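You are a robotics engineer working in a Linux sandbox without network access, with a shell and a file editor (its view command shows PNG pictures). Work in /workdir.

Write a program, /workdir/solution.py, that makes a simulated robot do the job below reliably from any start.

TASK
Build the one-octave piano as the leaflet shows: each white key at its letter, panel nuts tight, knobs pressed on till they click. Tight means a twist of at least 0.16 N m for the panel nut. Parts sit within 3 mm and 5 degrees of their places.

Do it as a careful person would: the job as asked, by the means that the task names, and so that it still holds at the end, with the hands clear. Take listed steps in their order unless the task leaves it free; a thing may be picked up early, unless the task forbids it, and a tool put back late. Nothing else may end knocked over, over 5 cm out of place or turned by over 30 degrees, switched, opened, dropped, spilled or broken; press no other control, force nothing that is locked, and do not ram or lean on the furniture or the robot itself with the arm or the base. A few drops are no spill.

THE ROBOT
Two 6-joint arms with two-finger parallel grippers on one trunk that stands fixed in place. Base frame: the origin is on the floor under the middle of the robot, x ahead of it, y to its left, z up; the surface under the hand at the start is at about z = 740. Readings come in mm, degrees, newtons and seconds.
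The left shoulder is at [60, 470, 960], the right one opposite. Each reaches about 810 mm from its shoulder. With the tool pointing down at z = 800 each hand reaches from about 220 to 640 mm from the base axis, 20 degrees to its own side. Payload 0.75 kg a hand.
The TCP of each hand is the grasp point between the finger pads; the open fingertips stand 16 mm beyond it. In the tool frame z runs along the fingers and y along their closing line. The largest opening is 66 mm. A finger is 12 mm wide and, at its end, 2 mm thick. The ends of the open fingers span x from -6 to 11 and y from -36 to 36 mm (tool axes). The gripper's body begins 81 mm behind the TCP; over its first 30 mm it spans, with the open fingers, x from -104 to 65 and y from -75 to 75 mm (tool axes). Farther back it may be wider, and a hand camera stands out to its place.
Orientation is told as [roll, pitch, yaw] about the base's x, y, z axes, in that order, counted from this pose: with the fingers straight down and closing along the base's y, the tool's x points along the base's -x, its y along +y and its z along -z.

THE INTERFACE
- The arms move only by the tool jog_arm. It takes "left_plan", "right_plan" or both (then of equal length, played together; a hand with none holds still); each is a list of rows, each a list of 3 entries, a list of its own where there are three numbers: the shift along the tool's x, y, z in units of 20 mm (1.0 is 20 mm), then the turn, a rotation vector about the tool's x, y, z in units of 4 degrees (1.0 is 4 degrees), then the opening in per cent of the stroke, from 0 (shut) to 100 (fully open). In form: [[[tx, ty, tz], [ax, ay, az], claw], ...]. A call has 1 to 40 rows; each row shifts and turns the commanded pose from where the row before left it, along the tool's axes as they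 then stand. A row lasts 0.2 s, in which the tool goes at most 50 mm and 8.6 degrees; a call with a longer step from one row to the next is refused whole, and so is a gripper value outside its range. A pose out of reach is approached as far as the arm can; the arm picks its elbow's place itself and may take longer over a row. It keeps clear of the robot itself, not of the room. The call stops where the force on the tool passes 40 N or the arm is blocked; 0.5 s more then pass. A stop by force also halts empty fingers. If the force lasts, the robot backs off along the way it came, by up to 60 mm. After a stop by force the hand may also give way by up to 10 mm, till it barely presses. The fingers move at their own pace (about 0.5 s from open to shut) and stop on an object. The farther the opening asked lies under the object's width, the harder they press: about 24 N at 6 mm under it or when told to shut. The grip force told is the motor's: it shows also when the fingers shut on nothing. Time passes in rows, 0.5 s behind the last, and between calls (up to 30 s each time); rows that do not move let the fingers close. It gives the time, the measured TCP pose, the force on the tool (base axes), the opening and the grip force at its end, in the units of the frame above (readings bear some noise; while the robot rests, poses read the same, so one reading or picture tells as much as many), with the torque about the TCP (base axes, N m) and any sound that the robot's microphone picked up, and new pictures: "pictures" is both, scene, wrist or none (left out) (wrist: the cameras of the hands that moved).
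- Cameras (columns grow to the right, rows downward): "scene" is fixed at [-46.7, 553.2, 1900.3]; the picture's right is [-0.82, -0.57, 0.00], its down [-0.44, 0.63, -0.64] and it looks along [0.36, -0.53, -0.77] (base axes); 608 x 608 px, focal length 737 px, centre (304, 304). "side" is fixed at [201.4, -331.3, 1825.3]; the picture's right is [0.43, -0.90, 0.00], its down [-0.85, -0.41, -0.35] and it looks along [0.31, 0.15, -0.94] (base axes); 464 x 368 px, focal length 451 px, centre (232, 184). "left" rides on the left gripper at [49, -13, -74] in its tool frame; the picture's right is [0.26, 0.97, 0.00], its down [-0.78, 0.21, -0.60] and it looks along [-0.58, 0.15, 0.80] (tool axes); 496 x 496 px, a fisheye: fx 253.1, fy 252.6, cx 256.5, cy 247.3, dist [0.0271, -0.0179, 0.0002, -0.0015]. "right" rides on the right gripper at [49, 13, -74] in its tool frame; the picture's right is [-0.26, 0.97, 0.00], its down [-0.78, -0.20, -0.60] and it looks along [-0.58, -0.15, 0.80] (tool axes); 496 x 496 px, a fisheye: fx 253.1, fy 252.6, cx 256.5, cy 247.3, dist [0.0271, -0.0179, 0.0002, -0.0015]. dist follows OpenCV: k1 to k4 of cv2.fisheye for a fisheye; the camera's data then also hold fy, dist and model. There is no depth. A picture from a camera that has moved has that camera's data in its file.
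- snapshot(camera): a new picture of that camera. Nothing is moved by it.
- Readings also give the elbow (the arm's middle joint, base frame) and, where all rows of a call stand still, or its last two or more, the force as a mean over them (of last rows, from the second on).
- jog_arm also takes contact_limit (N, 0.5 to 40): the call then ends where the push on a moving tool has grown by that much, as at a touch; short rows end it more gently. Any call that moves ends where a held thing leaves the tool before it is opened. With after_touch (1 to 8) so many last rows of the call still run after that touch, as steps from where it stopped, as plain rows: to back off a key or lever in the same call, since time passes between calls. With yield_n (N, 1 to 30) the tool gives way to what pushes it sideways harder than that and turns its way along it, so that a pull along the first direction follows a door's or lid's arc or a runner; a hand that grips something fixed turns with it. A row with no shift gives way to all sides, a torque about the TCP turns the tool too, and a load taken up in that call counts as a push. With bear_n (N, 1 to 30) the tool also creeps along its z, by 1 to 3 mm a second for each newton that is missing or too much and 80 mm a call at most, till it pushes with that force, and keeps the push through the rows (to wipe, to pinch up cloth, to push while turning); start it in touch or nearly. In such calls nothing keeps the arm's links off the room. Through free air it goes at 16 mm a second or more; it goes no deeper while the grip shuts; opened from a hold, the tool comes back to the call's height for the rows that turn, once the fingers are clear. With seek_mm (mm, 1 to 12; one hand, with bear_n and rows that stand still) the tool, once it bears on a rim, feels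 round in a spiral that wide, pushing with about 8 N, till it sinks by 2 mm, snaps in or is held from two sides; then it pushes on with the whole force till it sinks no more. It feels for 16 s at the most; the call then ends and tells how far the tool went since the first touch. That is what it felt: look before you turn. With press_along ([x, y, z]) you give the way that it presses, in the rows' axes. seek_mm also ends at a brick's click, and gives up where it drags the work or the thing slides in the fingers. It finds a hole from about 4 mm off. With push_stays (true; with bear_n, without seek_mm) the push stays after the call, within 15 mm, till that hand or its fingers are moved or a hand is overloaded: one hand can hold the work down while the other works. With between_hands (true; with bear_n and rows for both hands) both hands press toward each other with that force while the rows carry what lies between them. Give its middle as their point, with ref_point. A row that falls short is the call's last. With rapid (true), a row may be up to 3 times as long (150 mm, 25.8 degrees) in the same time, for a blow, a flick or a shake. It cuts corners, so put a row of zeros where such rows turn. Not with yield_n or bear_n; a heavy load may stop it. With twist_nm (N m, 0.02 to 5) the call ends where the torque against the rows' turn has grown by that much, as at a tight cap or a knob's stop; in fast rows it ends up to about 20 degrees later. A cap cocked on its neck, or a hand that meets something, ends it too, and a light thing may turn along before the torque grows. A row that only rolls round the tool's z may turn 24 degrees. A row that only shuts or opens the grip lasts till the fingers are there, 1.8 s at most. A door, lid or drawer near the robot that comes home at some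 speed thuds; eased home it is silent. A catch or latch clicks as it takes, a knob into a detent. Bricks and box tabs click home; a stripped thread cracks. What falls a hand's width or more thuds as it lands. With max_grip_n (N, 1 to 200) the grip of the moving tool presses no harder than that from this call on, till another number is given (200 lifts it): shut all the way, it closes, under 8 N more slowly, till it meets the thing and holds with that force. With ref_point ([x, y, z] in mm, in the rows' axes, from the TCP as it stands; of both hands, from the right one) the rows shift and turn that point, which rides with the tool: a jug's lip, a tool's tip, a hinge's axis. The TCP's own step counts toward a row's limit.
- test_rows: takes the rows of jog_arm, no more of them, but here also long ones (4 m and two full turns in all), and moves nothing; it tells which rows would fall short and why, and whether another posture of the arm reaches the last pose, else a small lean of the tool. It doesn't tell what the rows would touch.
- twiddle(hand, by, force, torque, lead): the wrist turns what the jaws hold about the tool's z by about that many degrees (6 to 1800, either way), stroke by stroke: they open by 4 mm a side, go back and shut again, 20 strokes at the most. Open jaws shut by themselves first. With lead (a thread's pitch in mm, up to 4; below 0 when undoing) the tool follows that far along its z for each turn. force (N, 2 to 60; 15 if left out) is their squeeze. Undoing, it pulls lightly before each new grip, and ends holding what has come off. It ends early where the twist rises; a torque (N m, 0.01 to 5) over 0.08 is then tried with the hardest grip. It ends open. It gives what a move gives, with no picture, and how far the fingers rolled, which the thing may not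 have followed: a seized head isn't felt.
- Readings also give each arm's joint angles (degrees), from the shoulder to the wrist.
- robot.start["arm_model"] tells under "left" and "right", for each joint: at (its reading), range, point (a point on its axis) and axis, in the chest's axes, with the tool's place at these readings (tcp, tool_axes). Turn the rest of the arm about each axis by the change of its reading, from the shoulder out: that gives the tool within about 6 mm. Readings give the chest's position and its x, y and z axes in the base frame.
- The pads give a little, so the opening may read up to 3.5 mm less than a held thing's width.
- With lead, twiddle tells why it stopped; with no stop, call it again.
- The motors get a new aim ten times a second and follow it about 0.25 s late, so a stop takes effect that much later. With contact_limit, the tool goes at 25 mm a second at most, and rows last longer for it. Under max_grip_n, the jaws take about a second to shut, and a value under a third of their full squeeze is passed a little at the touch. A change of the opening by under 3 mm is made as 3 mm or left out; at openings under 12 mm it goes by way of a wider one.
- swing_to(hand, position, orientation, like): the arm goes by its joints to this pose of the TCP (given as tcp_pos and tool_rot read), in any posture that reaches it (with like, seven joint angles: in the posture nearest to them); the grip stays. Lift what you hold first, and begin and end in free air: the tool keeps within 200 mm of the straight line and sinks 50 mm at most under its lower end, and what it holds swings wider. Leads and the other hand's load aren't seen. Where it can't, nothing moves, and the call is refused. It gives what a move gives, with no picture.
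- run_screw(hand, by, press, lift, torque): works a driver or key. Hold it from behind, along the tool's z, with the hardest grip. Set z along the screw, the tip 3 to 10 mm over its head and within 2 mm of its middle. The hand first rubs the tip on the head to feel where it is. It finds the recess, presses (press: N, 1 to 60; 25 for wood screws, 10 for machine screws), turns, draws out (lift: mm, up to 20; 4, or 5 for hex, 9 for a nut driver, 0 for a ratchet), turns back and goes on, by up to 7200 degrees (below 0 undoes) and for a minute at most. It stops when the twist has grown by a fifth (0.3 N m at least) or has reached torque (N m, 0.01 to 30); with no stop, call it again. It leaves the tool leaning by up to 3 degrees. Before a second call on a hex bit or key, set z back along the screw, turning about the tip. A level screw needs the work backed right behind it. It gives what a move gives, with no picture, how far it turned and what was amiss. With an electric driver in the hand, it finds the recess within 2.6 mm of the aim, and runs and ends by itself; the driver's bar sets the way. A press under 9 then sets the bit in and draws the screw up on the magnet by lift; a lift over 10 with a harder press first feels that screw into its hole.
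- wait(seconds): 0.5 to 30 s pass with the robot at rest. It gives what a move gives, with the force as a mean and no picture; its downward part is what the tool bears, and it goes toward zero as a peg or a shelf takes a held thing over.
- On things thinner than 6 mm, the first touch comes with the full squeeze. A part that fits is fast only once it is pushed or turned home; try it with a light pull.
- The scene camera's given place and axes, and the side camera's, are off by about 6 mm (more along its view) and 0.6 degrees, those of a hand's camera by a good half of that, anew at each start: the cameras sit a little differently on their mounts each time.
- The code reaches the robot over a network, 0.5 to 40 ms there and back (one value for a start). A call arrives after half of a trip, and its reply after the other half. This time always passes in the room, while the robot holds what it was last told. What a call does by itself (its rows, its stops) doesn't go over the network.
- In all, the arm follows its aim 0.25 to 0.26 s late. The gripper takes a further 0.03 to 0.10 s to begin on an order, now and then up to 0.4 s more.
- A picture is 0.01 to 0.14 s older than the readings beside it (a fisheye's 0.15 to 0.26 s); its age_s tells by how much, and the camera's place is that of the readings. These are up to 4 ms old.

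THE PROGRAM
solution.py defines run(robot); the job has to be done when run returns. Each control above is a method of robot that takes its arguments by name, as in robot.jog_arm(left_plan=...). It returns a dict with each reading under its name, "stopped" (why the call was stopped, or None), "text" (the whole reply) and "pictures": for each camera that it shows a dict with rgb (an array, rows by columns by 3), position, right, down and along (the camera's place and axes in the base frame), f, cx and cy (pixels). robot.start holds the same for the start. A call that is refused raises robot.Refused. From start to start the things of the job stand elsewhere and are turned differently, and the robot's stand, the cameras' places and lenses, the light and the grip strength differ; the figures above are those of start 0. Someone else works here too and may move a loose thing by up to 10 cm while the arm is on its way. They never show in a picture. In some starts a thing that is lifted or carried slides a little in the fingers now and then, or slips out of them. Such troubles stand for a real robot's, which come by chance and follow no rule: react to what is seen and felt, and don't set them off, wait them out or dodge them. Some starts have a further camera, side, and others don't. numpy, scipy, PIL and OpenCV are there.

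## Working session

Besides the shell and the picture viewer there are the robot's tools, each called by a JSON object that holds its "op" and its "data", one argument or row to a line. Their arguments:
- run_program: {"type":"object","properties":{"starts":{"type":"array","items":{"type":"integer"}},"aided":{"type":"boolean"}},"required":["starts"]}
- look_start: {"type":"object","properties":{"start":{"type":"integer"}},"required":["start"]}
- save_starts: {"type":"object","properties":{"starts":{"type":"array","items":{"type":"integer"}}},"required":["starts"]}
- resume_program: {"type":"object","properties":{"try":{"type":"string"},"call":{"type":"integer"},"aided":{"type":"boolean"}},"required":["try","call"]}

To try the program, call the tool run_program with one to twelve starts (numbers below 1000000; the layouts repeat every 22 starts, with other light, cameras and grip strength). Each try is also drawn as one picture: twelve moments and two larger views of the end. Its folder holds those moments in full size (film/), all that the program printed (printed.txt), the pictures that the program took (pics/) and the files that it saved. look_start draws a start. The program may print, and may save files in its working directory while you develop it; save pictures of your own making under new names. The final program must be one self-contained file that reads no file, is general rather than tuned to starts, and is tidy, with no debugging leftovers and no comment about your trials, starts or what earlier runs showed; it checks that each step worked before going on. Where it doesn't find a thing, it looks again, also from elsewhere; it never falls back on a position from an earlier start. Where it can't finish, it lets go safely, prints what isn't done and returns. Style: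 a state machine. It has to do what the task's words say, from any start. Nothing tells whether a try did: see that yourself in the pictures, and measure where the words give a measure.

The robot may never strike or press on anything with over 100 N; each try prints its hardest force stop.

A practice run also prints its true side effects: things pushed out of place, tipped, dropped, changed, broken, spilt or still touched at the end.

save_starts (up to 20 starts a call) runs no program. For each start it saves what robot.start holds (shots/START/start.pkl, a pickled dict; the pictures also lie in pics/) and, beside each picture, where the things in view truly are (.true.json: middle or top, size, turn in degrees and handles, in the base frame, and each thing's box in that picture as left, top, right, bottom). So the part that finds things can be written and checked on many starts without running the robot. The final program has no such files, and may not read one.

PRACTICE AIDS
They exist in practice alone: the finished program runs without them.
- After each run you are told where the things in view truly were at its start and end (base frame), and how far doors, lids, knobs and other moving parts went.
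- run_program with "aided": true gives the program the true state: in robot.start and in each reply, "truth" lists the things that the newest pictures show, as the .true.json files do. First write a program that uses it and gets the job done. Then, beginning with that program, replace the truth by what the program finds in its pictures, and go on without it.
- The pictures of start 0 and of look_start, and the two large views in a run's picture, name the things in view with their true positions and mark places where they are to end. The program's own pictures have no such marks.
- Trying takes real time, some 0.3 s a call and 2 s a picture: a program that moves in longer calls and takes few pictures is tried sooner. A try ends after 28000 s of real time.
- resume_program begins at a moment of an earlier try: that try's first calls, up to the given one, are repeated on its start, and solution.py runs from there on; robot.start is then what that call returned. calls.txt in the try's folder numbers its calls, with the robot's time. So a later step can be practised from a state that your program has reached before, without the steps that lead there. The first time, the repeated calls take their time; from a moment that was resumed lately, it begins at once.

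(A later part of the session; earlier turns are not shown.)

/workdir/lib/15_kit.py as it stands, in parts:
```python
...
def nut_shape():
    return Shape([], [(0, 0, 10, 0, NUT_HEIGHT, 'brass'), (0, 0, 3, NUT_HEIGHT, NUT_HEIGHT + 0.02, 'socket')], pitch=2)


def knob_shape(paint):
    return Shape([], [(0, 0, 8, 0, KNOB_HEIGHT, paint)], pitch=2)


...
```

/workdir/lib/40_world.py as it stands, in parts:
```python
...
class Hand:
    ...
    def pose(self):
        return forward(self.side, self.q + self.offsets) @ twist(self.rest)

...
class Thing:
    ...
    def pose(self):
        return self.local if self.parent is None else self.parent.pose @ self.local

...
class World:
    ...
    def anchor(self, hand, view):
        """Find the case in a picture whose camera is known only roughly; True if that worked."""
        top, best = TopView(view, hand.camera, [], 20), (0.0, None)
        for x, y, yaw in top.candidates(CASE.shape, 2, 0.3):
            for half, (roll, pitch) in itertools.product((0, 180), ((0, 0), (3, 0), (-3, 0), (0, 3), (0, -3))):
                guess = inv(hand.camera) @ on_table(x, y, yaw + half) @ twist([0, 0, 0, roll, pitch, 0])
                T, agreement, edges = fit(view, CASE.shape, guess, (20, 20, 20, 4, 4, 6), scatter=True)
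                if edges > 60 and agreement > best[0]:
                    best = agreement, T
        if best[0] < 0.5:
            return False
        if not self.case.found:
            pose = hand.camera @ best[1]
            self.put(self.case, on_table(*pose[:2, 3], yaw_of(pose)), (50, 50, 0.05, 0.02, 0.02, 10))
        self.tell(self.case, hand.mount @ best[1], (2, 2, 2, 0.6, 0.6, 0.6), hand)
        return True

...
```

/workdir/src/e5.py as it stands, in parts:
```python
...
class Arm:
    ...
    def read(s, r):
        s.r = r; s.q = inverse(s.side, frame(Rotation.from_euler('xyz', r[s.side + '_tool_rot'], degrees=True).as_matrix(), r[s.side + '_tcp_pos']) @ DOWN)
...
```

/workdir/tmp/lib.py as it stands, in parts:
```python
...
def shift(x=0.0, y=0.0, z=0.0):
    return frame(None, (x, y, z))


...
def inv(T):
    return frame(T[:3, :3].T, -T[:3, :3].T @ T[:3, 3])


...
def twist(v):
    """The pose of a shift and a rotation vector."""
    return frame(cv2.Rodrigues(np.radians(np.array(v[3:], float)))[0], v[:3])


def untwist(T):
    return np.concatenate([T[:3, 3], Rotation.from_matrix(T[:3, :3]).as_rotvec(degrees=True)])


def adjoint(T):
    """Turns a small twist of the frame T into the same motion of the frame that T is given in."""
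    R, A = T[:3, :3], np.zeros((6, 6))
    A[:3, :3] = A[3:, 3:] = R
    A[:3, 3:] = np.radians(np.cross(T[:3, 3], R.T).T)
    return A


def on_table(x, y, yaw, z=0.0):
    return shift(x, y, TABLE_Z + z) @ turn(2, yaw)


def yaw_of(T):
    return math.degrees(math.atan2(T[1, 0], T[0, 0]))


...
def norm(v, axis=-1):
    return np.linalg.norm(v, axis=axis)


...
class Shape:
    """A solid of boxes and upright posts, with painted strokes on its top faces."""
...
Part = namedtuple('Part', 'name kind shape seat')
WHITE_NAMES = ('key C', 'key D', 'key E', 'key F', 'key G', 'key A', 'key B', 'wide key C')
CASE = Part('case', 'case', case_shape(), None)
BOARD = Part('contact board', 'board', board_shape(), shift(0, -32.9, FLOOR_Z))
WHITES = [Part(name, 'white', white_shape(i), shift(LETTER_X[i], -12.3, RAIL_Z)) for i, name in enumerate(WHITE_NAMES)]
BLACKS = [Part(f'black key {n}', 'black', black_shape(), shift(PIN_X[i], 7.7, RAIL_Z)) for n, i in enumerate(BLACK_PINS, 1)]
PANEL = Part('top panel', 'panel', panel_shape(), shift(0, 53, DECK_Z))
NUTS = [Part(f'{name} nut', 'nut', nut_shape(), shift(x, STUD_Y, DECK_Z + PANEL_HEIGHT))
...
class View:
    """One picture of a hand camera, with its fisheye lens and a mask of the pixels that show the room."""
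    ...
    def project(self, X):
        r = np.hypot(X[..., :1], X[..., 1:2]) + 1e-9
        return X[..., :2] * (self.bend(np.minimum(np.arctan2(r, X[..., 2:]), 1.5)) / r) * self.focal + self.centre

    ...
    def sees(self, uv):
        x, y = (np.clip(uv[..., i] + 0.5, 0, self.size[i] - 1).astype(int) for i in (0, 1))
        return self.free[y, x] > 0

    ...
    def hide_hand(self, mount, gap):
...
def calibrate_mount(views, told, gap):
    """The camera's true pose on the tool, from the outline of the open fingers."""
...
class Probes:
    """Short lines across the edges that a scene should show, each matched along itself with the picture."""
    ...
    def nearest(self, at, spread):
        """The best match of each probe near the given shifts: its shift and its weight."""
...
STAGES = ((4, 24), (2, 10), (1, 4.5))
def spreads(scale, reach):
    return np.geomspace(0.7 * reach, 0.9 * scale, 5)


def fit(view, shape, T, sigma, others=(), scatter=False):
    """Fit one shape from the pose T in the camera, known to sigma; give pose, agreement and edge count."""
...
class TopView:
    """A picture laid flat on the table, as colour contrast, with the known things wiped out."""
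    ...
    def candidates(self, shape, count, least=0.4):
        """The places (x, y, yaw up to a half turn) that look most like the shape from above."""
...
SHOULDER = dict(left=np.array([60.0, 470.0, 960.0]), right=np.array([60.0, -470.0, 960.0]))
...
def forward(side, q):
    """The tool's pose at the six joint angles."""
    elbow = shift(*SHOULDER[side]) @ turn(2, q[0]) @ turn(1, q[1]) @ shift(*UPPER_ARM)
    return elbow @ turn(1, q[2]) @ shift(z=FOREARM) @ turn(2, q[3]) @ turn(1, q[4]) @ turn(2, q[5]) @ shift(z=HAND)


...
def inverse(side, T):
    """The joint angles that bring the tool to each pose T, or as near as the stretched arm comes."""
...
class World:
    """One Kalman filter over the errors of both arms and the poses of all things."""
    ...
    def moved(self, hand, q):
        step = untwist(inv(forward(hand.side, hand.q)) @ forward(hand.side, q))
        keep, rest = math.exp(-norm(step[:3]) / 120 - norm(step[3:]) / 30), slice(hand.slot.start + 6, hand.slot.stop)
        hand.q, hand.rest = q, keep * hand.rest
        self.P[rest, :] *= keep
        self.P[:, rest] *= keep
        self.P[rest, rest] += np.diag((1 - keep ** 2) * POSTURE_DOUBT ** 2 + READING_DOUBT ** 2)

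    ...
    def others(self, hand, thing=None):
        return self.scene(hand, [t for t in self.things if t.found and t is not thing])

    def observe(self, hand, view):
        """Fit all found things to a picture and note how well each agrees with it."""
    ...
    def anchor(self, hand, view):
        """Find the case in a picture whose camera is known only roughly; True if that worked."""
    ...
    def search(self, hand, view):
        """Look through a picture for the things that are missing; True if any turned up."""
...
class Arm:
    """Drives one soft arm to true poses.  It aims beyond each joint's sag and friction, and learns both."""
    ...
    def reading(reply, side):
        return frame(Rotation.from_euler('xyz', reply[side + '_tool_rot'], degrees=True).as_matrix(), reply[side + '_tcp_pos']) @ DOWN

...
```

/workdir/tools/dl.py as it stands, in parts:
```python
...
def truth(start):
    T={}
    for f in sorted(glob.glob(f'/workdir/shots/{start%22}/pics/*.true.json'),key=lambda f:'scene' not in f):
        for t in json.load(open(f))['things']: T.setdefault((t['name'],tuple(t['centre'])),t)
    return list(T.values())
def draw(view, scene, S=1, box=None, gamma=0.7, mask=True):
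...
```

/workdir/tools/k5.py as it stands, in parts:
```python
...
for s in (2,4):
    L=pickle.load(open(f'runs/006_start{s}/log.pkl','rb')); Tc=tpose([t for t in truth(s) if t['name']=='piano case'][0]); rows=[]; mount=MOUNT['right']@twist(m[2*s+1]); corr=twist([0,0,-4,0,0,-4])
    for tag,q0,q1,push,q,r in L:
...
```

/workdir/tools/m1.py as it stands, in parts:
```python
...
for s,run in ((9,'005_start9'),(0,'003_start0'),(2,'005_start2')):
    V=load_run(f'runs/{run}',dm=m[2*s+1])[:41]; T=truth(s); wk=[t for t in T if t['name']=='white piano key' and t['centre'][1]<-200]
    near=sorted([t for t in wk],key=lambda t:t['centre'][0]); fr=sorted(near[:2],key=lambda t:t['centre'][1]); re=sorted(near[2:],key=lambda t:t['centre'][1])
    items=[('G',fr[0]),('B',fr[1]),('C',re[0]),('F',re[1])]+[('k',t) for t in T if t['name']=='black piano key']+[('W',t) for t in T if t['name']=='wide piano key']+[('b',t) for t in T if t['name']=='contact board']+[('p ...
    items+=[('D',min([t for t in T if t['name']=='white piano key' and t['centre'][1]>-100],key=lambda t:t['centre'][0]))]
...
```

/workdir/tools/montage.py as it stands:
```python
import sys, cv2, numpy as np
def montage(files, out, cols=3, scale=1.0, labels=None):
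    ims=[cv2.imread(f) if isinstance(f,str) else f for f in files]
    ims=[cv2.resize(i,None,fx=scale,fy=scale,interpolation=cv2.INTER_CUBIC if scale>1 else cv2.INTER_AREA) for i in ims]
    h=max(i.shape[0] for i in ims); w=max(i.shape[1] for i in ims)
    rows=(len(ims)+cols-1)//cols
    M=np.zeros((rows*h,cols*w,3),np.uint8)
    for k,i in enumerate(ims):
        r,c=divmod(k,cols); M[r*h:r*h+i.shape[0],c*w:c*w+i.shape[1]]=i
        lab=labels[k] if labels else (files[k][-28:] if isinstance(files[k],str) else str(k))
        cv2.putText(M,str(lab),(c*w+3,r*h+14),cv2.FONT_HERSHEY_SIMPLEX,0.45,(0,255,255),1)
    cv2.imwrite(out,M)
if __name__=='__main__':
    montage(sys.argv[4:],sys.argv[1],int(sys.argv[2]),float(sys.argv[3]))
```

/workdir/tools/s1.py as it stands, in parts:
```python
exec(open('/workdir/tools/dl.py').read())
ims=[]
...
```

View /workdir/tmp/a.png

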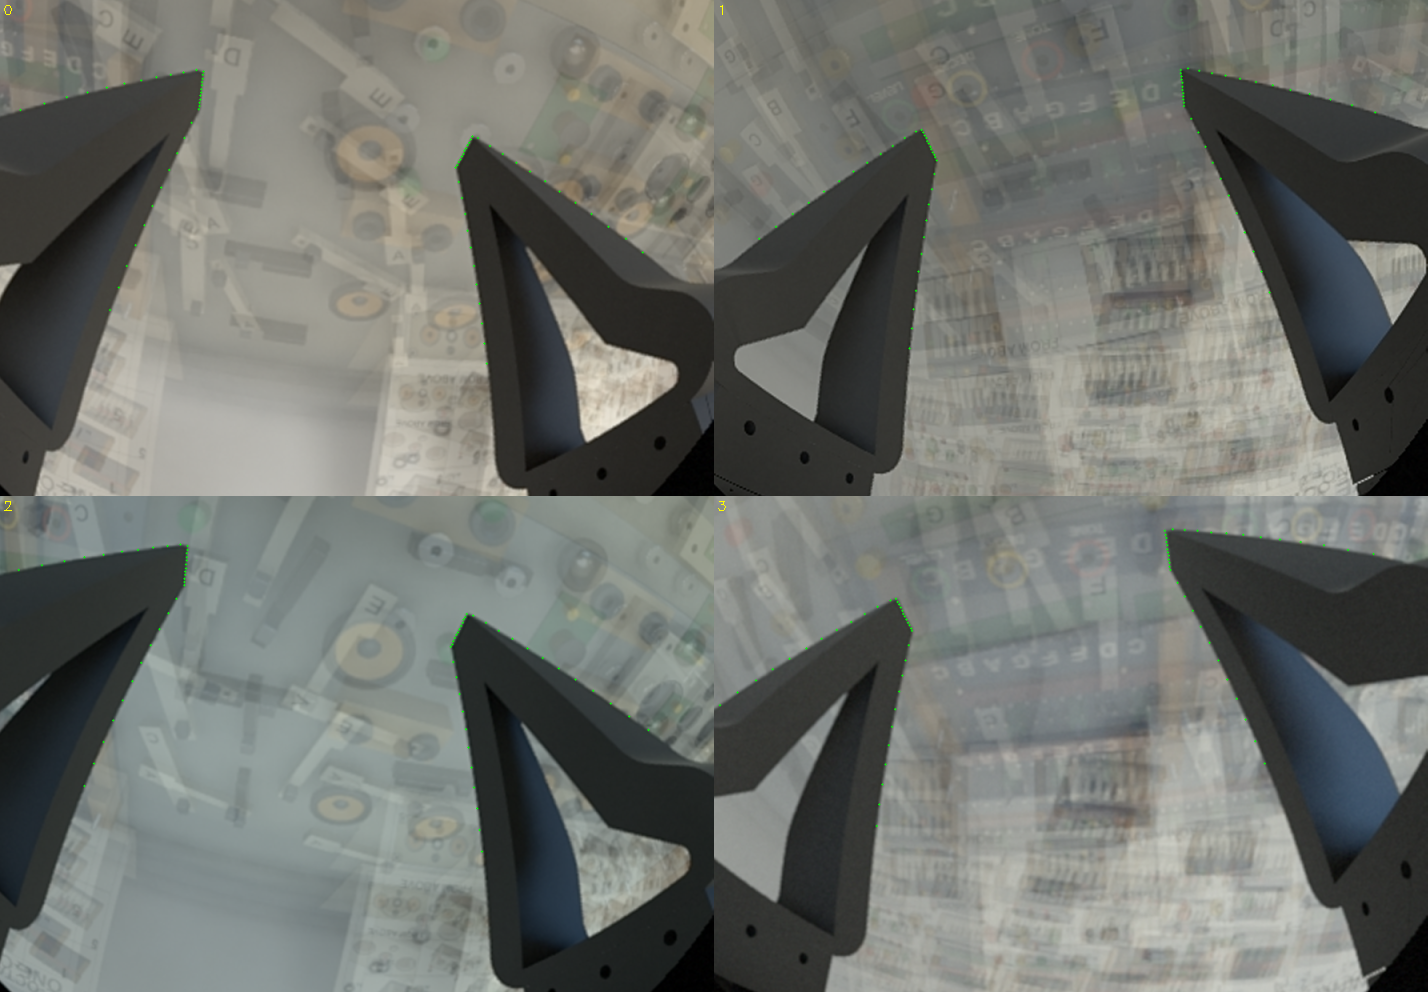

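```bash
cd /workdir; cat > tools/s2.py <<'E'
exec(open('/workdir/tools/dl.py').read())
def report(world,s):
    Tr=truth(s); out=[]
    for t in world.things:
        if not t.found: out.append(t.part.name+' MISSING'); continue
        p=t.pose; nm={'case':'piano case','board':'contact board','white':'white piano key','black':'black piano key','panel':'top panel'}.get(t.part.kind)
        if t.part.name=='wide key C': nm='wide piano key'
        if nm is None: out.append('%s(%.0f,%.0f)'%(t.part.name,*p[:2,3])); continue
        C=[c for c in Tr if c['name']==nm]; d=[norm(np.array(c['centre'][:2])-p[:2,3]) for c in C]; k=int(np.argmin(d))
        dy=(yaw_of(p)-C[k]['yaw']+180)%360-180
        bad=d[k]>3 or abs(dy)>2 or (nm=='white piano key' and len(C)==7 and WHITE_NAMES[k]!=t.part.name)
        if bad: out.append('%s BAD %.1f %.1f k%d (%.0f,%.0f)'%(t.part.name,d[k],dy,k,*p[:2,3]))
    print(s,'; '.join(out))
def survey(s,run='009',show=False,verbose=False):
    st,log=pickle.load(open(f'runs/{run}_start{s}/log.pkl','rb'))
    world=World({sd:inverse(sd,Arm.reading(st,sd)) for sd in SHOULDER}); ims=[]; t0=time.process_time(); tt=np.zeros(3)
    for side in ('right','left'):
        L=[l for l in log if l[0]==side]; V=[View(l[3]) for l in L]; h=world.hands[side]
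        h.mount=calibrate_mount(V,inv(forward(side,L[0][1]))@V[0].told,L[0][2]); ok=False
        for l,v in zip(L,V):
            v.hide_hand(h.mount,l[2]); world.moved(h,l[1]); t=time.process_time()
            if not ok:
                ok=world.anchor(h,v); tt[0]+=time.process_time()-t; t=time.process_time()
                if not ok: print('no anchor',side); continue
            world.observe(h,v); tt[1]+=time.process_time()-t; t=time.process_time()
            if world.search(h,v): world.observe(h,v)
            tt[2]+=time.process_time()-t
            if verbose: print(side,' '.join('%s %.2f/%d'%(t.part.name.replace(' key','').replace('key ',''),t.agreement,t.edges) for t in world.things if t.edges>5))
            if show: ims.append(draw(v,world.others(h)))
        if verbose: print(h.offsets)
    print('time',tt); report(world,s)
    if show: montage(ims,'tmp/a.png',4,.75)
    return world
if __name__=='__main__':
    for s in map(int,sys.argv[1:]): w=survey(s,show=True,verbose=len(sys.argv)==2)
E
python tools/s2.py 4
```

```text
right case 0.70/430 contact board 0.92/122 C 0.75/36 G 0.90/94 B 0.89/96 D 0.93/83 black 1 0.78/63 yellow knob 0.58/20
right case 0.72/490 contact board 0.91/203 C 0.81/72 G 0.89/90 B 0.88/86 D 0.86/46 left nut 0.64/25 yellow knob 0.58/21
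right case 0.85/134 contact board 0.89/95 F 0.92/43 G 0.88/102 B 0.76/59 C 0.90/80 black 2 0.72/57 black 3 0.56/63 left nut 0.43/36 right nut 0.49/31
right case 0.85/39 F 0.77/68 G 0.70/68 C 0.86/62 black 2 0.40/29 black 3 0.53/69 right nut 0.04/31
right contact board 0.87/9 G 0.89/36 B 0.87/73 black 2 0.58/70 black 3 0.59/64 left nut 0.03/35 right nut 0.03/17 red knob 0.64/20 yellow knob 0.56/18
right case 0.64/139 F 0.73/51 G 0.76/82 B 0.56/76 C 0.79/46 black 2 0.62/60 black 3 0.48/21 left nut 0.15/29 yellow knob 0.49/21
right case 0.65/460 contact board 0.84/86 F 0.73/42 G 0.87/36 B 0.87/58 D 0.89/37 C 0.58/18 black 1 0.77/48 top panel 0.81/214 left nut 0.22/23 yellow knob 0.69/20
[-0.18 -0.49  0.44 -3.03  1.99 -1.87]
no anchor left
no anchor left
no anchor left
no anchor left
no anchor left
[0. 0. 0. 0. 0. 0.]
time [2.03 0.54 8.7 ]
4 case BAD 14.4 -2.0 k0 (572,-169); contact board BAD 10.1 -2.1 k0 (420,-167); key F BAD 15.1 -1.5 k3 (540,-330); key G BAD 12.9 -1.7 k4 (390,-387); key B BAD 9.7 -1.5 k6 (347,-298); key D BAD 9.0 -1.3 k1 (394,15); key C BAD 16.2 -1.5 k0 (540,-373); key E MISSING; key A MISSING; wide key C MISSING; black key 1 BAD 9.8 -1.0 k1 (371,78); black key 2 BAD 17.6 -1.5 k2 (565,-463); black key 3 BAD 18.4 -1.4 k4 (518,-559); black key 4 MISSING; black key 5 MISSING; top panel BAD 8.4 -1.5 k0 (315,-136); left nut(341,-479); right nut(432,-569); red knob(432,-561); yellow knob(299,-386); green knob MISSING
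```

View /workdir/tmp/a.png

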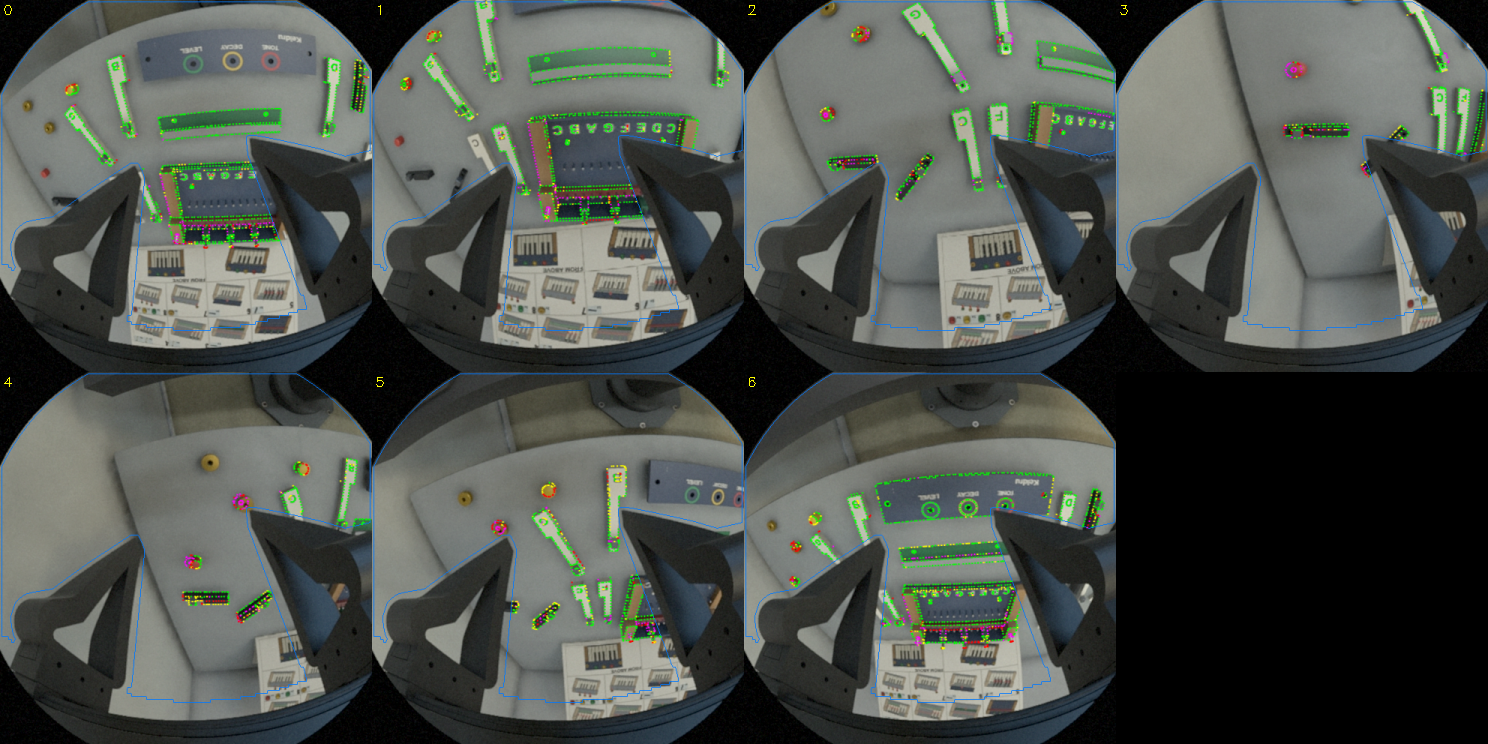

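```bash
cd /workdir; python - <<'E'
import glob,sys,cv2,numpy as np
sys.path.insert(0,'tools')
from montage import montage
ims=[]
for s in (9,4):
  f=sorted(glob.glob(f'runs/005_start{s}/pics/*right.png'))
  for g in f[-20:]:
    im=cv2.imread(g); hsv=cv2.cvtColor(cv2.GaussianBlur(im,(0,0),1.5),cv2.COLOR_BGR2HSV)
    m=((hsv[...,1]>140)&(hsv[...,2]>45)&((hsv[...,0]<35)|(hsv[...,0]>170))).astype(np.uint8)
    n,l,st,c=cv2.connectedComponentsWithStats(m)
    for k in range(1,n):
        if 500<st[k,4]<3000 and max(st[k,2:4])<65 and 35<c[k][0]<460 and 35<c[k][1]<460:
            x,y=map(int,c[k]); ims.append((st[k,4],(255*(im[y-35:y+35,x-35:x+35]/255)**.7).astype(np.uint8),g[-21:-10]+' %d,%d'%(x,y)))
ims.sort(key=lambda t:-t[0]); ims=ims[:10]
montage([i[1] for i in ims],'tmp/a.png',5,4.2,labels=[i[2] for i in ims])
E
```

```text
(no output)
```

View /workdir/tmp/a.png

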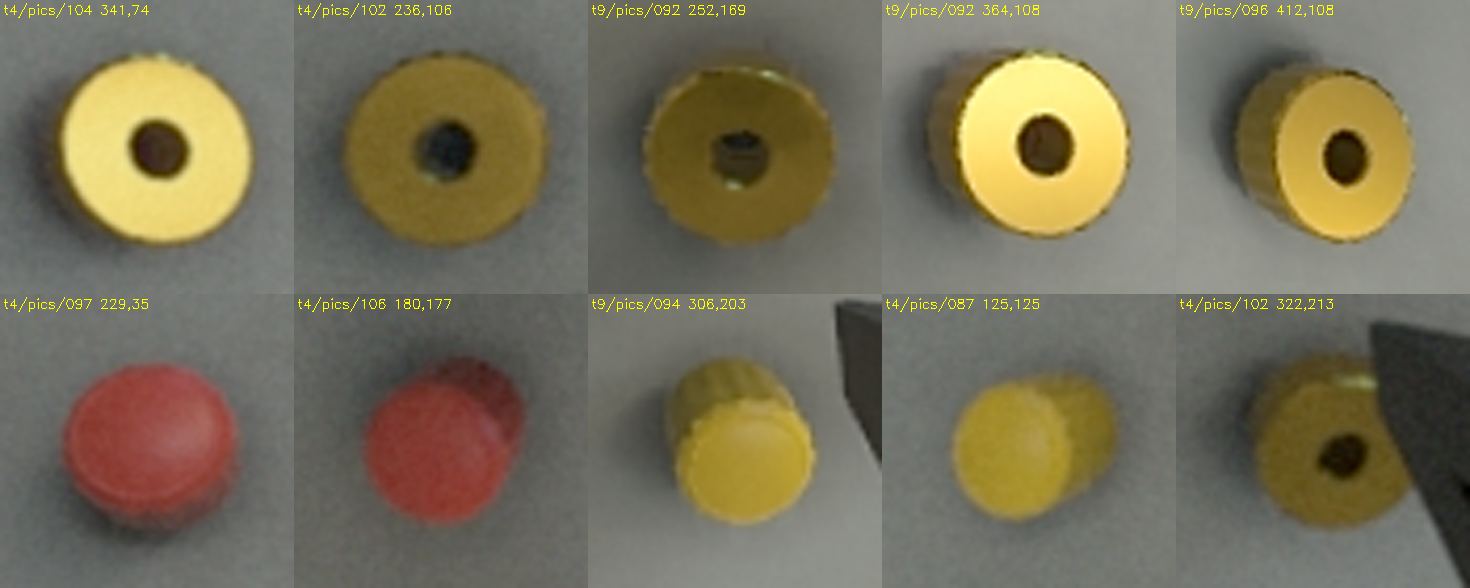

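```bash
cd /workdir; python - <<'E'
p='/workdir/lib/40_world.py'; s=open(p).read()
a=s.index("        top, best = TopView(view, hand.camera, [], 20)"); b=s.index("        if best[0] < 0.5:")
s=s[:a]+"""        best, guesses = (0.0, None), [self.case.pose]
        if not self.case.found:
            places = TopView(view, hand.camera, [], 20).candidates(CASE.shape, 2, 0.3)
            guesses = [on_table(x, y, yaw + half) for x, y, yaw in places for half in (0, 180)]
        for guess, error in itertools.product(guesses, np.random.default_rng(0).normal(size=(16, 6)) * (4, 4, 3, 2, 2, 2)):
            start = inv(hand.pose @ twist(error) @ hand.mount) @ guess
            T, agreement, edges = fit(view, CASE.shape, start, (20, 20, 20, 4, 4, 5), scatter=True)
            if edges > 80 and agreement > best[0]:
                best = agreement, T
            if best[0] > 0.66:
                break
"""+s[b:]
s=s.replace("best, guesses = (0.0, None), [self.case.pose]","best, guesses = (0.0, None), [self.case.local]")
open(p,'w').write(s)
E
cat > tools/s3.py <<'E'
__name__='x'; exec(open('/workdir/tools/s2.py').read())
for s in (4,7,12):
    st,log=pickle.load(open(f'runs/009_start{s}/log.pkl','rb')); w=survey(s)
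    h=w.hands['right']; V=[]
    for l in log[:7]:
        v=View(l[3]); v.hide_hand(h.mount,l[2]); w.moved(h,l[1]); w.observe(h,v); V.append((v,h.camera))
    for t in w.things[-5:]:
        if not t.found or t.pose[1,3]>0: continue
        res=[]
        for paint in (['brass','red'] if t.part.kind=='nut' else [t.part.kind]):
          for r in np.arange(7,11.1,.5):
            for hh in np.arange(7,20.1,1):
                sh=Shape([],[(0,0,r,0,hh,paint)]+([(0,0,3,hh,hh+.02,'socket')] if paint=='brass' else []),pitch=2); sc=[]
                for v,c in V:
                    T=inv(c)@t.pose
                    if norm(T[:3,3])>330 or not v.sees(v.project(T[:3,3])): continue
                    _,a,e=fit(v,sh,T,(2,2,.1,.1,.1,1)); sc.append(a)
                res.append((np.mean(sc or [0]),paint,r,hh,len(sc)))
        res.sort(reverse=True); print(t.part.name,[('%.2f'%a,b,float(c),float(d),e) for a,b,c,d,e in res[:4]])
E
python tools/s3.py 2>&1 | cut -c1-400
```

```text
no anchor left
time [ 2.18  0.78 11.62]
4 case BAD 12.5 -1.7 k0 (571,-167); contact board BAD 9.2 -1.7 k0 (419,-166); key F BAD 13.6 -1.2 k3 (539,-328); key G BAD 12.1 -1.4 k4 (390,-386); key B BAD 9.4 -1.2 k6 (346,-297); key D BAD 7.3 -1.1 k1 (391,16); wide key C BAD 419.1 -8.2 k0 (540,-371); key E BAD 10.9 -1.1 k2 (540,128); key C BAD 21.1 -5.4 k1 (394,2); key A BAD 20.0 -0.7 k5 (577,206); black key 1 BAD 8.2 -1.2 k1 (368,78); black k
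left nut [('0.75', 'brass', 11.0, 13.0, 3), ('0.69', 'brass', 10.5, 13.0, 3), ('0.69', 'brass', 10.5, 14.0, 3), ('0.67', 'brass', 11.0, 14.0, 3)]
right nut [('0.42', 'red', 9.5, 10.0, 3), ('0.41', 'red', 9.5, 9.0, 3), ('0.41', 'red', 9.5, 8.0, 3), ('0.40', 'red', 9.5, 7.0, 3)]
red knob [('0.84', 'red', 9.0, 15.0, 3), ('0.84', 'red', 9.5, 13.0, 3), ('0.84', 'red', 9.5, 12.0, 3), ('0.83', 'red', 9.0, 14.0, 3)]
yellow knob [('0.88', 'yellow', 9.5, 11.0, 2), ('0.88', 'yellow', 9.5, 9.0, 2), ('0.88', 'yellow', 9.0, 15.0, 2), ('0.87', 'yellow', 9.5, 12.0, 2)]
no anchor left
time [ 2.42  0.89 12.24]
7 case BAD 16.0 -1.2 k0 (599,-215); contact board BAD 11.0 -1.6 k0 (408,-204); key C BAD 12.2 -1.0 k0 (540,-429); key G BAD 7.5 -1.9 k4 (359,-421); key D BAD 14.1 -1.4 k1 (416,-19); key B BAD 8.3 -1.5 k6 (370,-354); key A BAD 22.3 -0.9 k5 (657,186); key E BAD 17.7 -1.4 k2 (511,99); wide key C BAD 155.8 -25.2 k0 (417,-35); key F MISSING; black key 1 BAD 14.9 -1.7 k1 (366,39); black key 2 BAD 12.2 -
left nut [('0.82', 'brass', 11.0, 10.0, 2), ('0.77', 'brass', 11.0, 9.0, 2), ('0.73', 'brass', 11.0, 13.0, 2), ('0.72', 'brass', 10.5, 10.0, 2)]
right nut [('0.83', 'brass', 11.0, 14.0, 2), ('0.83', 'brass', 11.0, 13.0, 2), ('0.83', 'brass', 11.0, 15.0, 2), ('0.83', 'brass', 11.0, 12.0, 2)]
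red knob [('0.81', 'red', 9.5, 10.0, 1), ('0.81', 'red', 9.5, 9.0, 1), ('0.80', 'red', 9.5, 8.0, 1), ('0.79', 'red', 9.5, 11.0, 1)]
yellow knob [('0.90', 'yellow', 9.0, 15.0, 3), ('0.90', 'yellow', 9.0, 14.0, 3), ('0.89', 'yellow', 9.0, 16.0, 3), ('0.88', 'yellow', 9.5, 13.0, 3)]
no anchor left
time [ 1.35  0.81 11.86]
12 case BAD 5.6 -0.6 k0 (613,-145); contact board BAD 5.0 0.0 k0 (460,-139); key F BAD 6.4 -0.7 k3 (577,-306); key C BAD 7.2 -0.4 k0 (564,-377); key B BAD 5.8 -0.6 k6 (432,-321); key G BAD 6.7 -0.8 k4 (375,-369); key D BAD 3.6 0.1 k1 (397,50); key E BAD 3.2 -0.0 k2 (650,155); key A BAD 4.4 -0.1 k5 (736,247); wide key C BAD 32.5 179.8 k0 (548,13); black key 1 BAD 7.0 -1.2 k2 (688,-396); black key 2
left nut [('0.68', 'brass', 11.0, 16.0, 2), ('0.68', 'brass', 11.0, 15.0, 2), ('0.67', 'brass', 11.0, 13.0, 2), ('0.67', 'brass', 11.0, 14.0, 2)]
right nut [('0.79', 'brass', 11.0, 14.0, 3), ('0.78', 'brass', 11.0, 15.0, 3), ('0.78', 'brass', 11.0, 13.0, 3), ('0.78', 'brass', 11.0, 12.0, 3)]
red knob [('0.92', 'red', 9.0, 15.0, 2), ('0.91', 'red', 9.0, 16.0, 2), ('0.91', 'red', 9.0, 14.0, 2), ('0.90', 'red', 9.0, 17.0, 2)]
yellow knob [('0.89', 'yellow', 9.0, 14.0, 1), ('0.88', 'yellow', 9.0, 15.0, 1), ('0.88', 'yellow', 9.5, 9.0, 1), ('0.88', 'yellow', 9.5, 10.0, 1)]
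```

```bash
cd /workdir; sed -i 's/KEY_HEIGHT, PANEL_HEIGHT, NUT_HEIGHT, KNOB_HEIGHT = .*/KEY_HEIGHT, PANEL_HEIGHT, NUT_HEIGHT, KNOB_HEIGHT = 12.5, 8.0, 13.0, 15.0/; s/(0, 0, 10, 0, NUT_HEIGHT/(0, 0, 11, 0, NUT_HEIGHT/; s/(0, 0, 3, NUT_HEIGHT/(0, 0, 3.4, NUT_HEIGHT/; s/(0, 0, 8, 0, KNOB_HEIGHT/(0, 0, 9, 0, KNOB_HEIGHT/' lib/15_kit.py
sed -i "s/if not ok: print('no anchor',side); continue/if not ok: print('no anchor',side); ims.append(draw(v,world.others(h))); continue/; s/montage(ims,'tmp\/a.png',4,.75)/montage(ims[int(os.environ.get('FROM',0)):],'tmp\/a.png',3,1)/" tools/s2.py; FROM=6 python tools/s2.py 7 | tail -9 | cut -c1-300
```

```text
[-0.71 -0.61  0.6  -1.99 -1.39 -3.76]
no anchor left
left case 0.80/127 contact board 0.68/14 D 0.91/82 A 0.88/83 E 0.92/89 black 1 0.55/40 black 4 0.65/53 black 5 0.74/80 green knob 0.81/22
left A 0.78/42 E 0.87/97 black 4 0.80/40 black 5 0.75/69
left contact board 0.12/21 D 0.10/40 A 0.18/59 C 0.76/35 black 1 0.26/87 black 5 0.49/66 top panel 0.37/28 green knob 0.06/22
left case 0.17/37 contact board 0.40/26 D 0.12/43 A 0.40/53 E 0.08/61 C 0.50/41 black 1 0.08/57 black 4 0.01/30 black 5 0.50/36 top panel 0.16/165
[ 0.78  1.57 -3.22 -2.16 -0.73 -0.38]
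time [ 2.61  0.9  12.56]
7 case BAD 15.9 -1.1 k0 (599,-215); contact board BAD 11.1 -1.6 k0 (408,-204); wide key C BAD 407.2 -21.0 k0 (540,-429); key G BAD 7.7 -1.9 k4 (360,-421); key D BAD 14.1 -1.3 k1 (416,-19); key B BAD 8.4 -1.5 k6 (370,-354); key A BAD 21.9 -0.8 k5 (657,186); key E BAD 17.5 -1.3 k2 (511,99); key C BAD 
```

View /workdir/tmp/a.png

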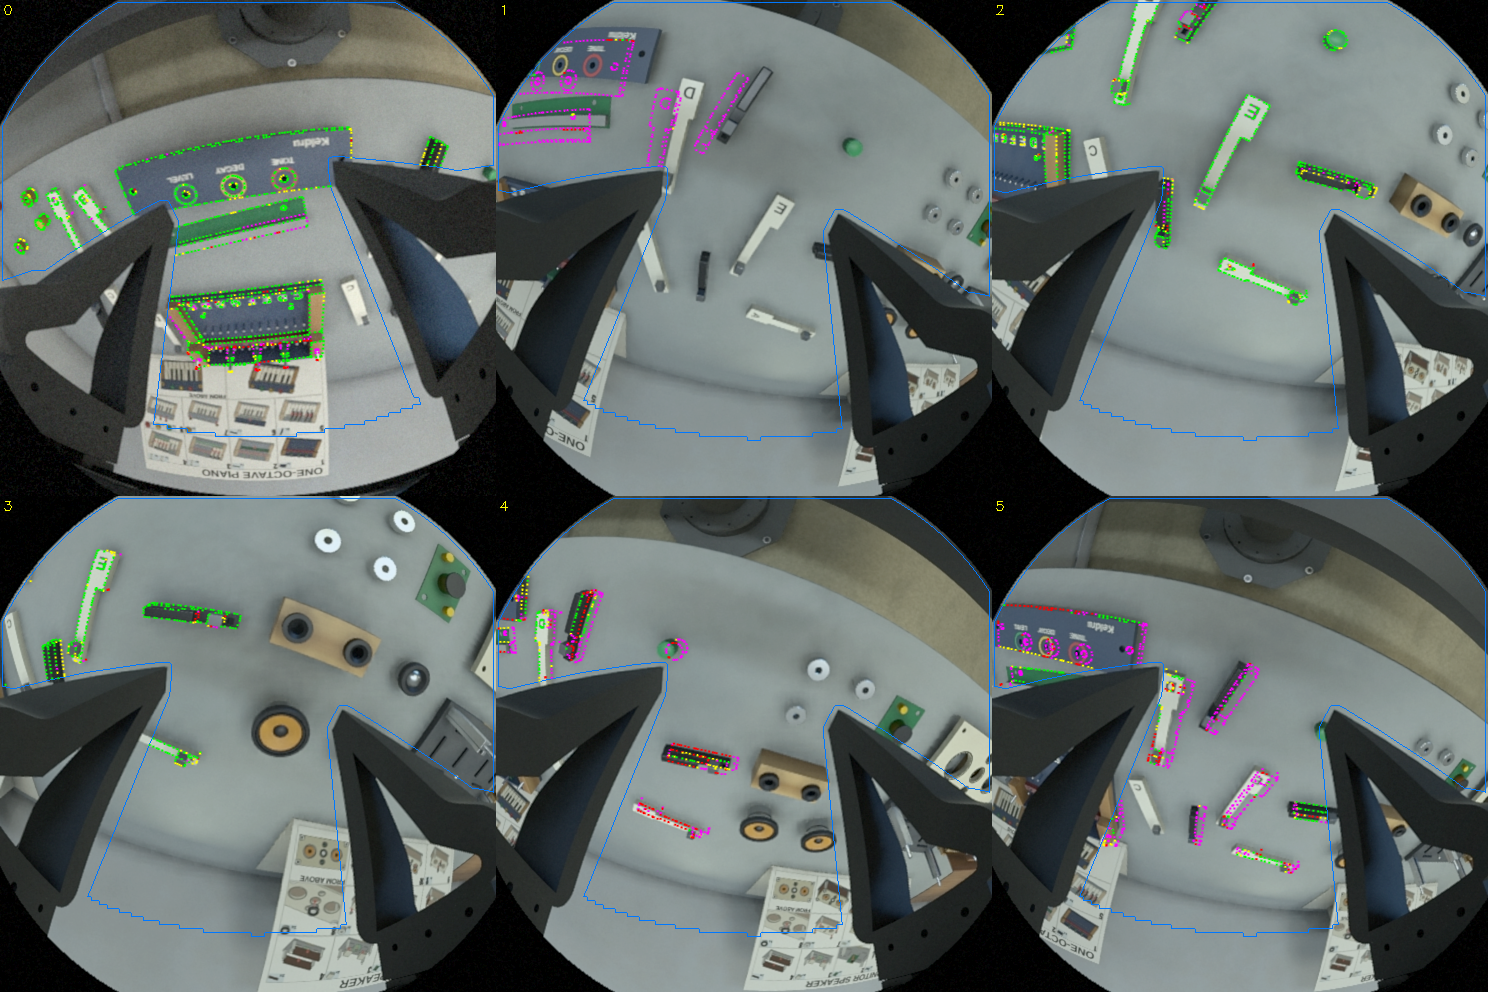

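```bash
cd /workdir; cat > tools/s4.py <<'E'
__name__='x'; exec(open('/workdir/tools/s2.py').read())
# bundle: per view camera pose against the true layout, then fit joint offsets
from scipy.optimize import least_squares
def truth_things(s):
    Tr=truth(s); out=[]; wi=0
    for c in Tr:
        part={'piano case':CASE,'contact board':BOARD,'black piano key':BLACKS[0],'top panel':PANEL,'wide piano key':WHITES[7]}.get(c['name'])
        if part is None: part=WHITES[wi]; wi+=1
        out.append((part,on_table(*c['centre'][:2],c['yaw'],14 if part is PANEL else 0)))
    return out
def camfit(v,cam,things):
    best=(0,cam); rng=np.random.default_rng(0)
    for tr in range(12):
        c=cam@twist(rng.normal(size=6)*[4,4,3,1.5,1.5,1.5]*(tr>0))
        for scale,reach in STAGES+STAGES[-1:]:
            scene=[(p.shape,inv(c)@T) for p,T in things]; pr=Probes(v,scene,range(len(scene)),scale,reach)
            A=np.array([-adjoint(inv(T)) for _,T in scene]); J=np.einsum('ni,nij->nj',pr.slope,A[pr.thing]); x=np.zeros(6)
            for sp in spreads(scale,reach):
                f,w=pr.nearest(J@x,sp); x=np.linalg.solve((J.T*w)@J+np.eye(6)*1e-2,(J.T*w)@f)
            c=c@twist(x)
        sc=pr.nearest(J@x,3.0)[1].sum()/pr.strength.sum()
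        if sc>best[0]: best=(sc,c)
        if sc>.66: break
    return best
for s in (4,7,12,1):
    st,log=pickle.load(open(f'runs/009_start{s}/log.pkl','rb')); TT=truth_things(s)
    for side in ('right','left'):
        L=[l for l in log if l[0]==side]; V=[View(l[3]) for l in L]; M=calibrate_mount(V,inv(forward(side,L[0][1]))@V[0].told,L[0][2]); D=[]; corr=twist([0,0,0,0,0,-3])
        for l,v in zip(L,V):
            v.hide_hand(M,l[2]); sc,c=camfit(v,forward(side,l[1])@corr@M,TT)
            if sc>.5: D.append((l[1],c@inv(M))); corr=inv(forward(side,l[1]))@D[-1][1]
        f=lambda x:np.array([untwist(inv(forward(side,q+x))@T) for q,T in D])
        x=least_squares(lambda x:np.r_[(f(x)/[1,1,1,.25,.25,.25]).ravel(),x/3],np.zeros(6)).x
        print(s,side,len(D),x,'res mean',f(x).mean(0),'sd',f(x).std(0))
E
python tools/s4.py
```

```text
4 right 7 [ 1.12  0.64 -1.17 -3.26  2.15 -1.98] res mean [-1.29  0.66  0.03  0.1   0.06 -0.  ] sd [0.79 2.82 1.46 0.19 0.17 0.15]
4 left 5 [ 0.19  0.68 -1.56  1.52  2.99 -1.61] res mean [-0.73 -0.23  0.01 -0.03  0.11 -0.  ] sd [0.81 1.97 1.31 0.19 0.19 0.05]
7 right 7 [ 1.01 -0.59  0.83 -1.99 -1.56 -3.77] res mean [ 0.82  0.13 -0.12 -0.04 -0.12 -0.  ] sd [0.33 1.74 1.35 0.38 0.18 0.09]
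7 left 5 [ 0.3  -1.06  1.18 -2.02 -1.78 -2.24] res mean [ 0.6   0.53 -0.05  0.1  -0.06 -0.  ] sd [0.99 1.48 1.53 0.1  0.11 0.07]
12 right 7 [ 1.17  1.11 -1.51 -3.48  2.23  2.28] res mean [-1.32  0.99  0.06  0.14 -0.01  0.  ] sd [1.41 2.73 1.61 0.19 0.21 0.13]
12 left 5 [ 1.12 -0.52  0.38 -2.69 -0.16 -1.43] res mean [ 0.25  0.64 -0.02  0.12 -0.06 -0.  ] sd [1.5  0.35 1.36 0.19 0.23 0.08]
1 right 7 [-0.35 -1.02  1.38  1.43 -2.06  0.43] res mean [ 0.91 -0.35 -0.1  -0.08 -0.18  0.  ] sd [0.73 1.74 1.   0.34 0.21 0.1 ]
1 left 5 [-0.07 -0.52  0.44 -0.29 -1.03  1.25] res mean [ 0.2   0.23 -0.02  0.06 -0.    0.  ] sd [0.75 0.49 0.74 0.17 0.22 0.05]
```

```bash
cd /workdir; python - <<'E'
s=open('tools/s4.py').read()
a=s.index("for s in (4,7,12,1):")
body='''
out={}
for s in (4,7,12,1,2,17):
    st,log=pickle.load(open(f'runs/009_start{s}/log.pkl','rb')); TT=truth_things(s)
    for side in ('right','left'):
        L=[l for l in log if l[0]==side]; V=[View(l[3]) for l in L]; M=calibrate_mount(V,inv(forward(side,L[0][1]))@V[0].told,L[0][2]); D=[]; corr=twist([0,0,0,0,0,-3])
        for l,v in zip(L,V):
            v.hide_hand(M,l[2]); sc,c=camfit(v,forward(side,l[1])@corr@M,TT)
            if sc>.5: D.append((l[1],c@inv(M))); corr=inv(forward(side,l[1]))@D[-1][1]
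        out[s,side]=D
pickle.dump(out,open('tmp/s4.pkl','wb'))
'''
open('tools/s4.py','w').write(s[:a]+"if not os.environ.get('NORUN'):\n"+''.join('  '+l+'\n' for l in body.splitlines()))
E
python tools/s4.py; cat > tools/s5.py <<'E'
exec(open('/workdir/tools/dl.py').read())
out=pickle.load(open('tmp/s4.pkl','rb'))
def model(side,q,x,use):
    qq=q+x[:6]
    if 'gain' in use: qq=qq+x[6:12]*(q-[20 if side=='right' else -40,10,100,0,70,20 if side=='right' else -40])/100
    if 'grav' in use:
        T=forward(side,q); r=norm(T[:2,3]-SHOULDER[side][:2])/500; qq=qq+np.array([0,x[12]*r,x[13]*math.sin(math.radians(q[1]+q[2])),0,0,0])
    T=forward(side,qq)
    if 'base' in use: T=shift(*SHOULDER[side])@twist(x[14:20]*[1,1,1,.2,.2,.2])@shift(*-SHOULDER[side])@T
    if 'tool' in use: T=T@twist(x[20:26]*[1,1,1,.2,.2,.2])
    return T
for use in ((),('tool',),('gain',),('grav',),('base',),('gain','tool'),('base','tool'),('base','tool','gain')):
    R=[];X=[]
    for (s,side),D in out.items():
        f=lambda x:np.array([untwist(inv(model(side,q,x,use))@T) for q,T in D])
        x=least_squares(lambda x:np.r_[(f(x)/[.7,.7,.7,.15,.15,.15]).ravel(),x/4],np.zeros(26)).x; R.append(f(x)); X.append(x)
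    print(use,np.sqrt((np.vstack(R)**2).mean(0)))
    if len(use)==1: print(np.array(X)[:,dict(tool=slice(20,26),gain=slice(6,12),grav=slice(12,14),base=slice(14,20))[use[0]]].T)
E
python tools/s5.py
```

```text
() [1.21 1.79 1.25 0.23 0.22 0.1 ]
('tool',) [0.64 0.64 0.84 0.17 0.17 0.1 ]
[[-6.19 -7.37  3.85  5.69 -6.45  0.72  4.12  1.82 -2.1   0.91 -4.63  0.66]
 [ 2.05 -0.52  1.28  3.53  3.57  4.79 -0.85  1.57 -0.28  0.89 -0.23  2.03]
 [-2.34  1.79 -0.81 -3.09 -0.58 -2.3   0.9  -1.51 -1.78 -0.51  1.11 -3.4 ]
 [ 1.34  1.21 -0.86  1.72  2.1   3.84 -1.45  1.8   0.38  0.62 -0.55  5.25]
 [ 0.43  2.91 -2.05  0.43 -1.99 -1.13 -3.79  1.28  0.75 -2.67 -1.9  -0.64]
 [-0.4  -0.49 -0.78 -0.44  0.36 -0.39  0.05  0.19 -0.28 -0.02 -0.69  0.53]]
('gain',) [0.85 0.83 0.83 0.22 0.2  0.08]
[[-1.94 -1.19  1.    1.49 -1.99  0.87  1.1   0.56 -0.65  0.22 -0.91  0.53]
 [-0.21  0.54  1.22 -0.81 -0.41 -1.62  0.5  -0.56 -0.8  -0.81  0.23 -0.96]
 [ 0.49  1.69  0.21 -2.17  0.69 -2.53 -0.44 -1.07 -0.61 -1.22  0.84 -1.82]
 [ 0.35  0.21  0.37 -0.09 -0.57 -0.25 -0.73 -0.09 -0.6  -0.21  0.96 -0.01]
 [ 1.07  2.48 -0.32 -4.87  2.18 -5.69 -1.23 -2.85 -1.48 -2.4   2.75 -4.88]
 [-2.39 -1.17  0.71  1.91 -2.49  1.28  1.03  0.37 -0.86  0.01 -1.06  0.84]]
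('grav',) [1.11 1.79 0.97 0.24 0.23 0.1 ]
[[-0.34 -0.36  1.04  0.46 -0.59 -0.06  0.64  0.14 -0.43 -0.08 -0.07  0.24]
 [-1.16 -3.12 -1.27  1.97 -1.13  2.21  0.67  0.24  0.99  1.5  -1.28  0.53]]
('base',) [0.6  0.62 0.62 0.18 0.18 0.1 ]
[[ 6.38  7.73 -4.49 -6.    6.39 -1.93 -5.01 -1.69  2.37 -1.74  4.17 -1.35]
 [ 2.84 -0.27  0.59  3.6   3.85  5.94 -1.16  1.96 -0.    1.39 -0.13  3.63]
 [ 1.42 -1.69  1.85  2.86  0.12  2.34  0.72  1.68  1.43  0.27 -0.36  3.34]
 [-1.92 -0.73  1.51 -0.4  -1.94 -2.97  1.74 -0.96 -0.8  -0.95  0.59 -2.6 ]
 [ 1.19  1.73 -2.16 -0.42 -1.57 -1.99 -3.98  0.51  1.27 -2.27 -2.17 -3.42]
 [ 0.2  -0.1   0.14  0.09  0.17  0.14 -0.09 -0.03  0.16  0.03  0.06 -0.06]]
('gain', 'tool') [0.59 0.54 0.8  0.15 0.14 0.08]
('base', 'tool') [0.58 0.59 0.49 0.17 0.17 0.1 ]
('base', 'tool', 'gain') [0.57 0.53 0.51 0.15 0.14 0.08]
```

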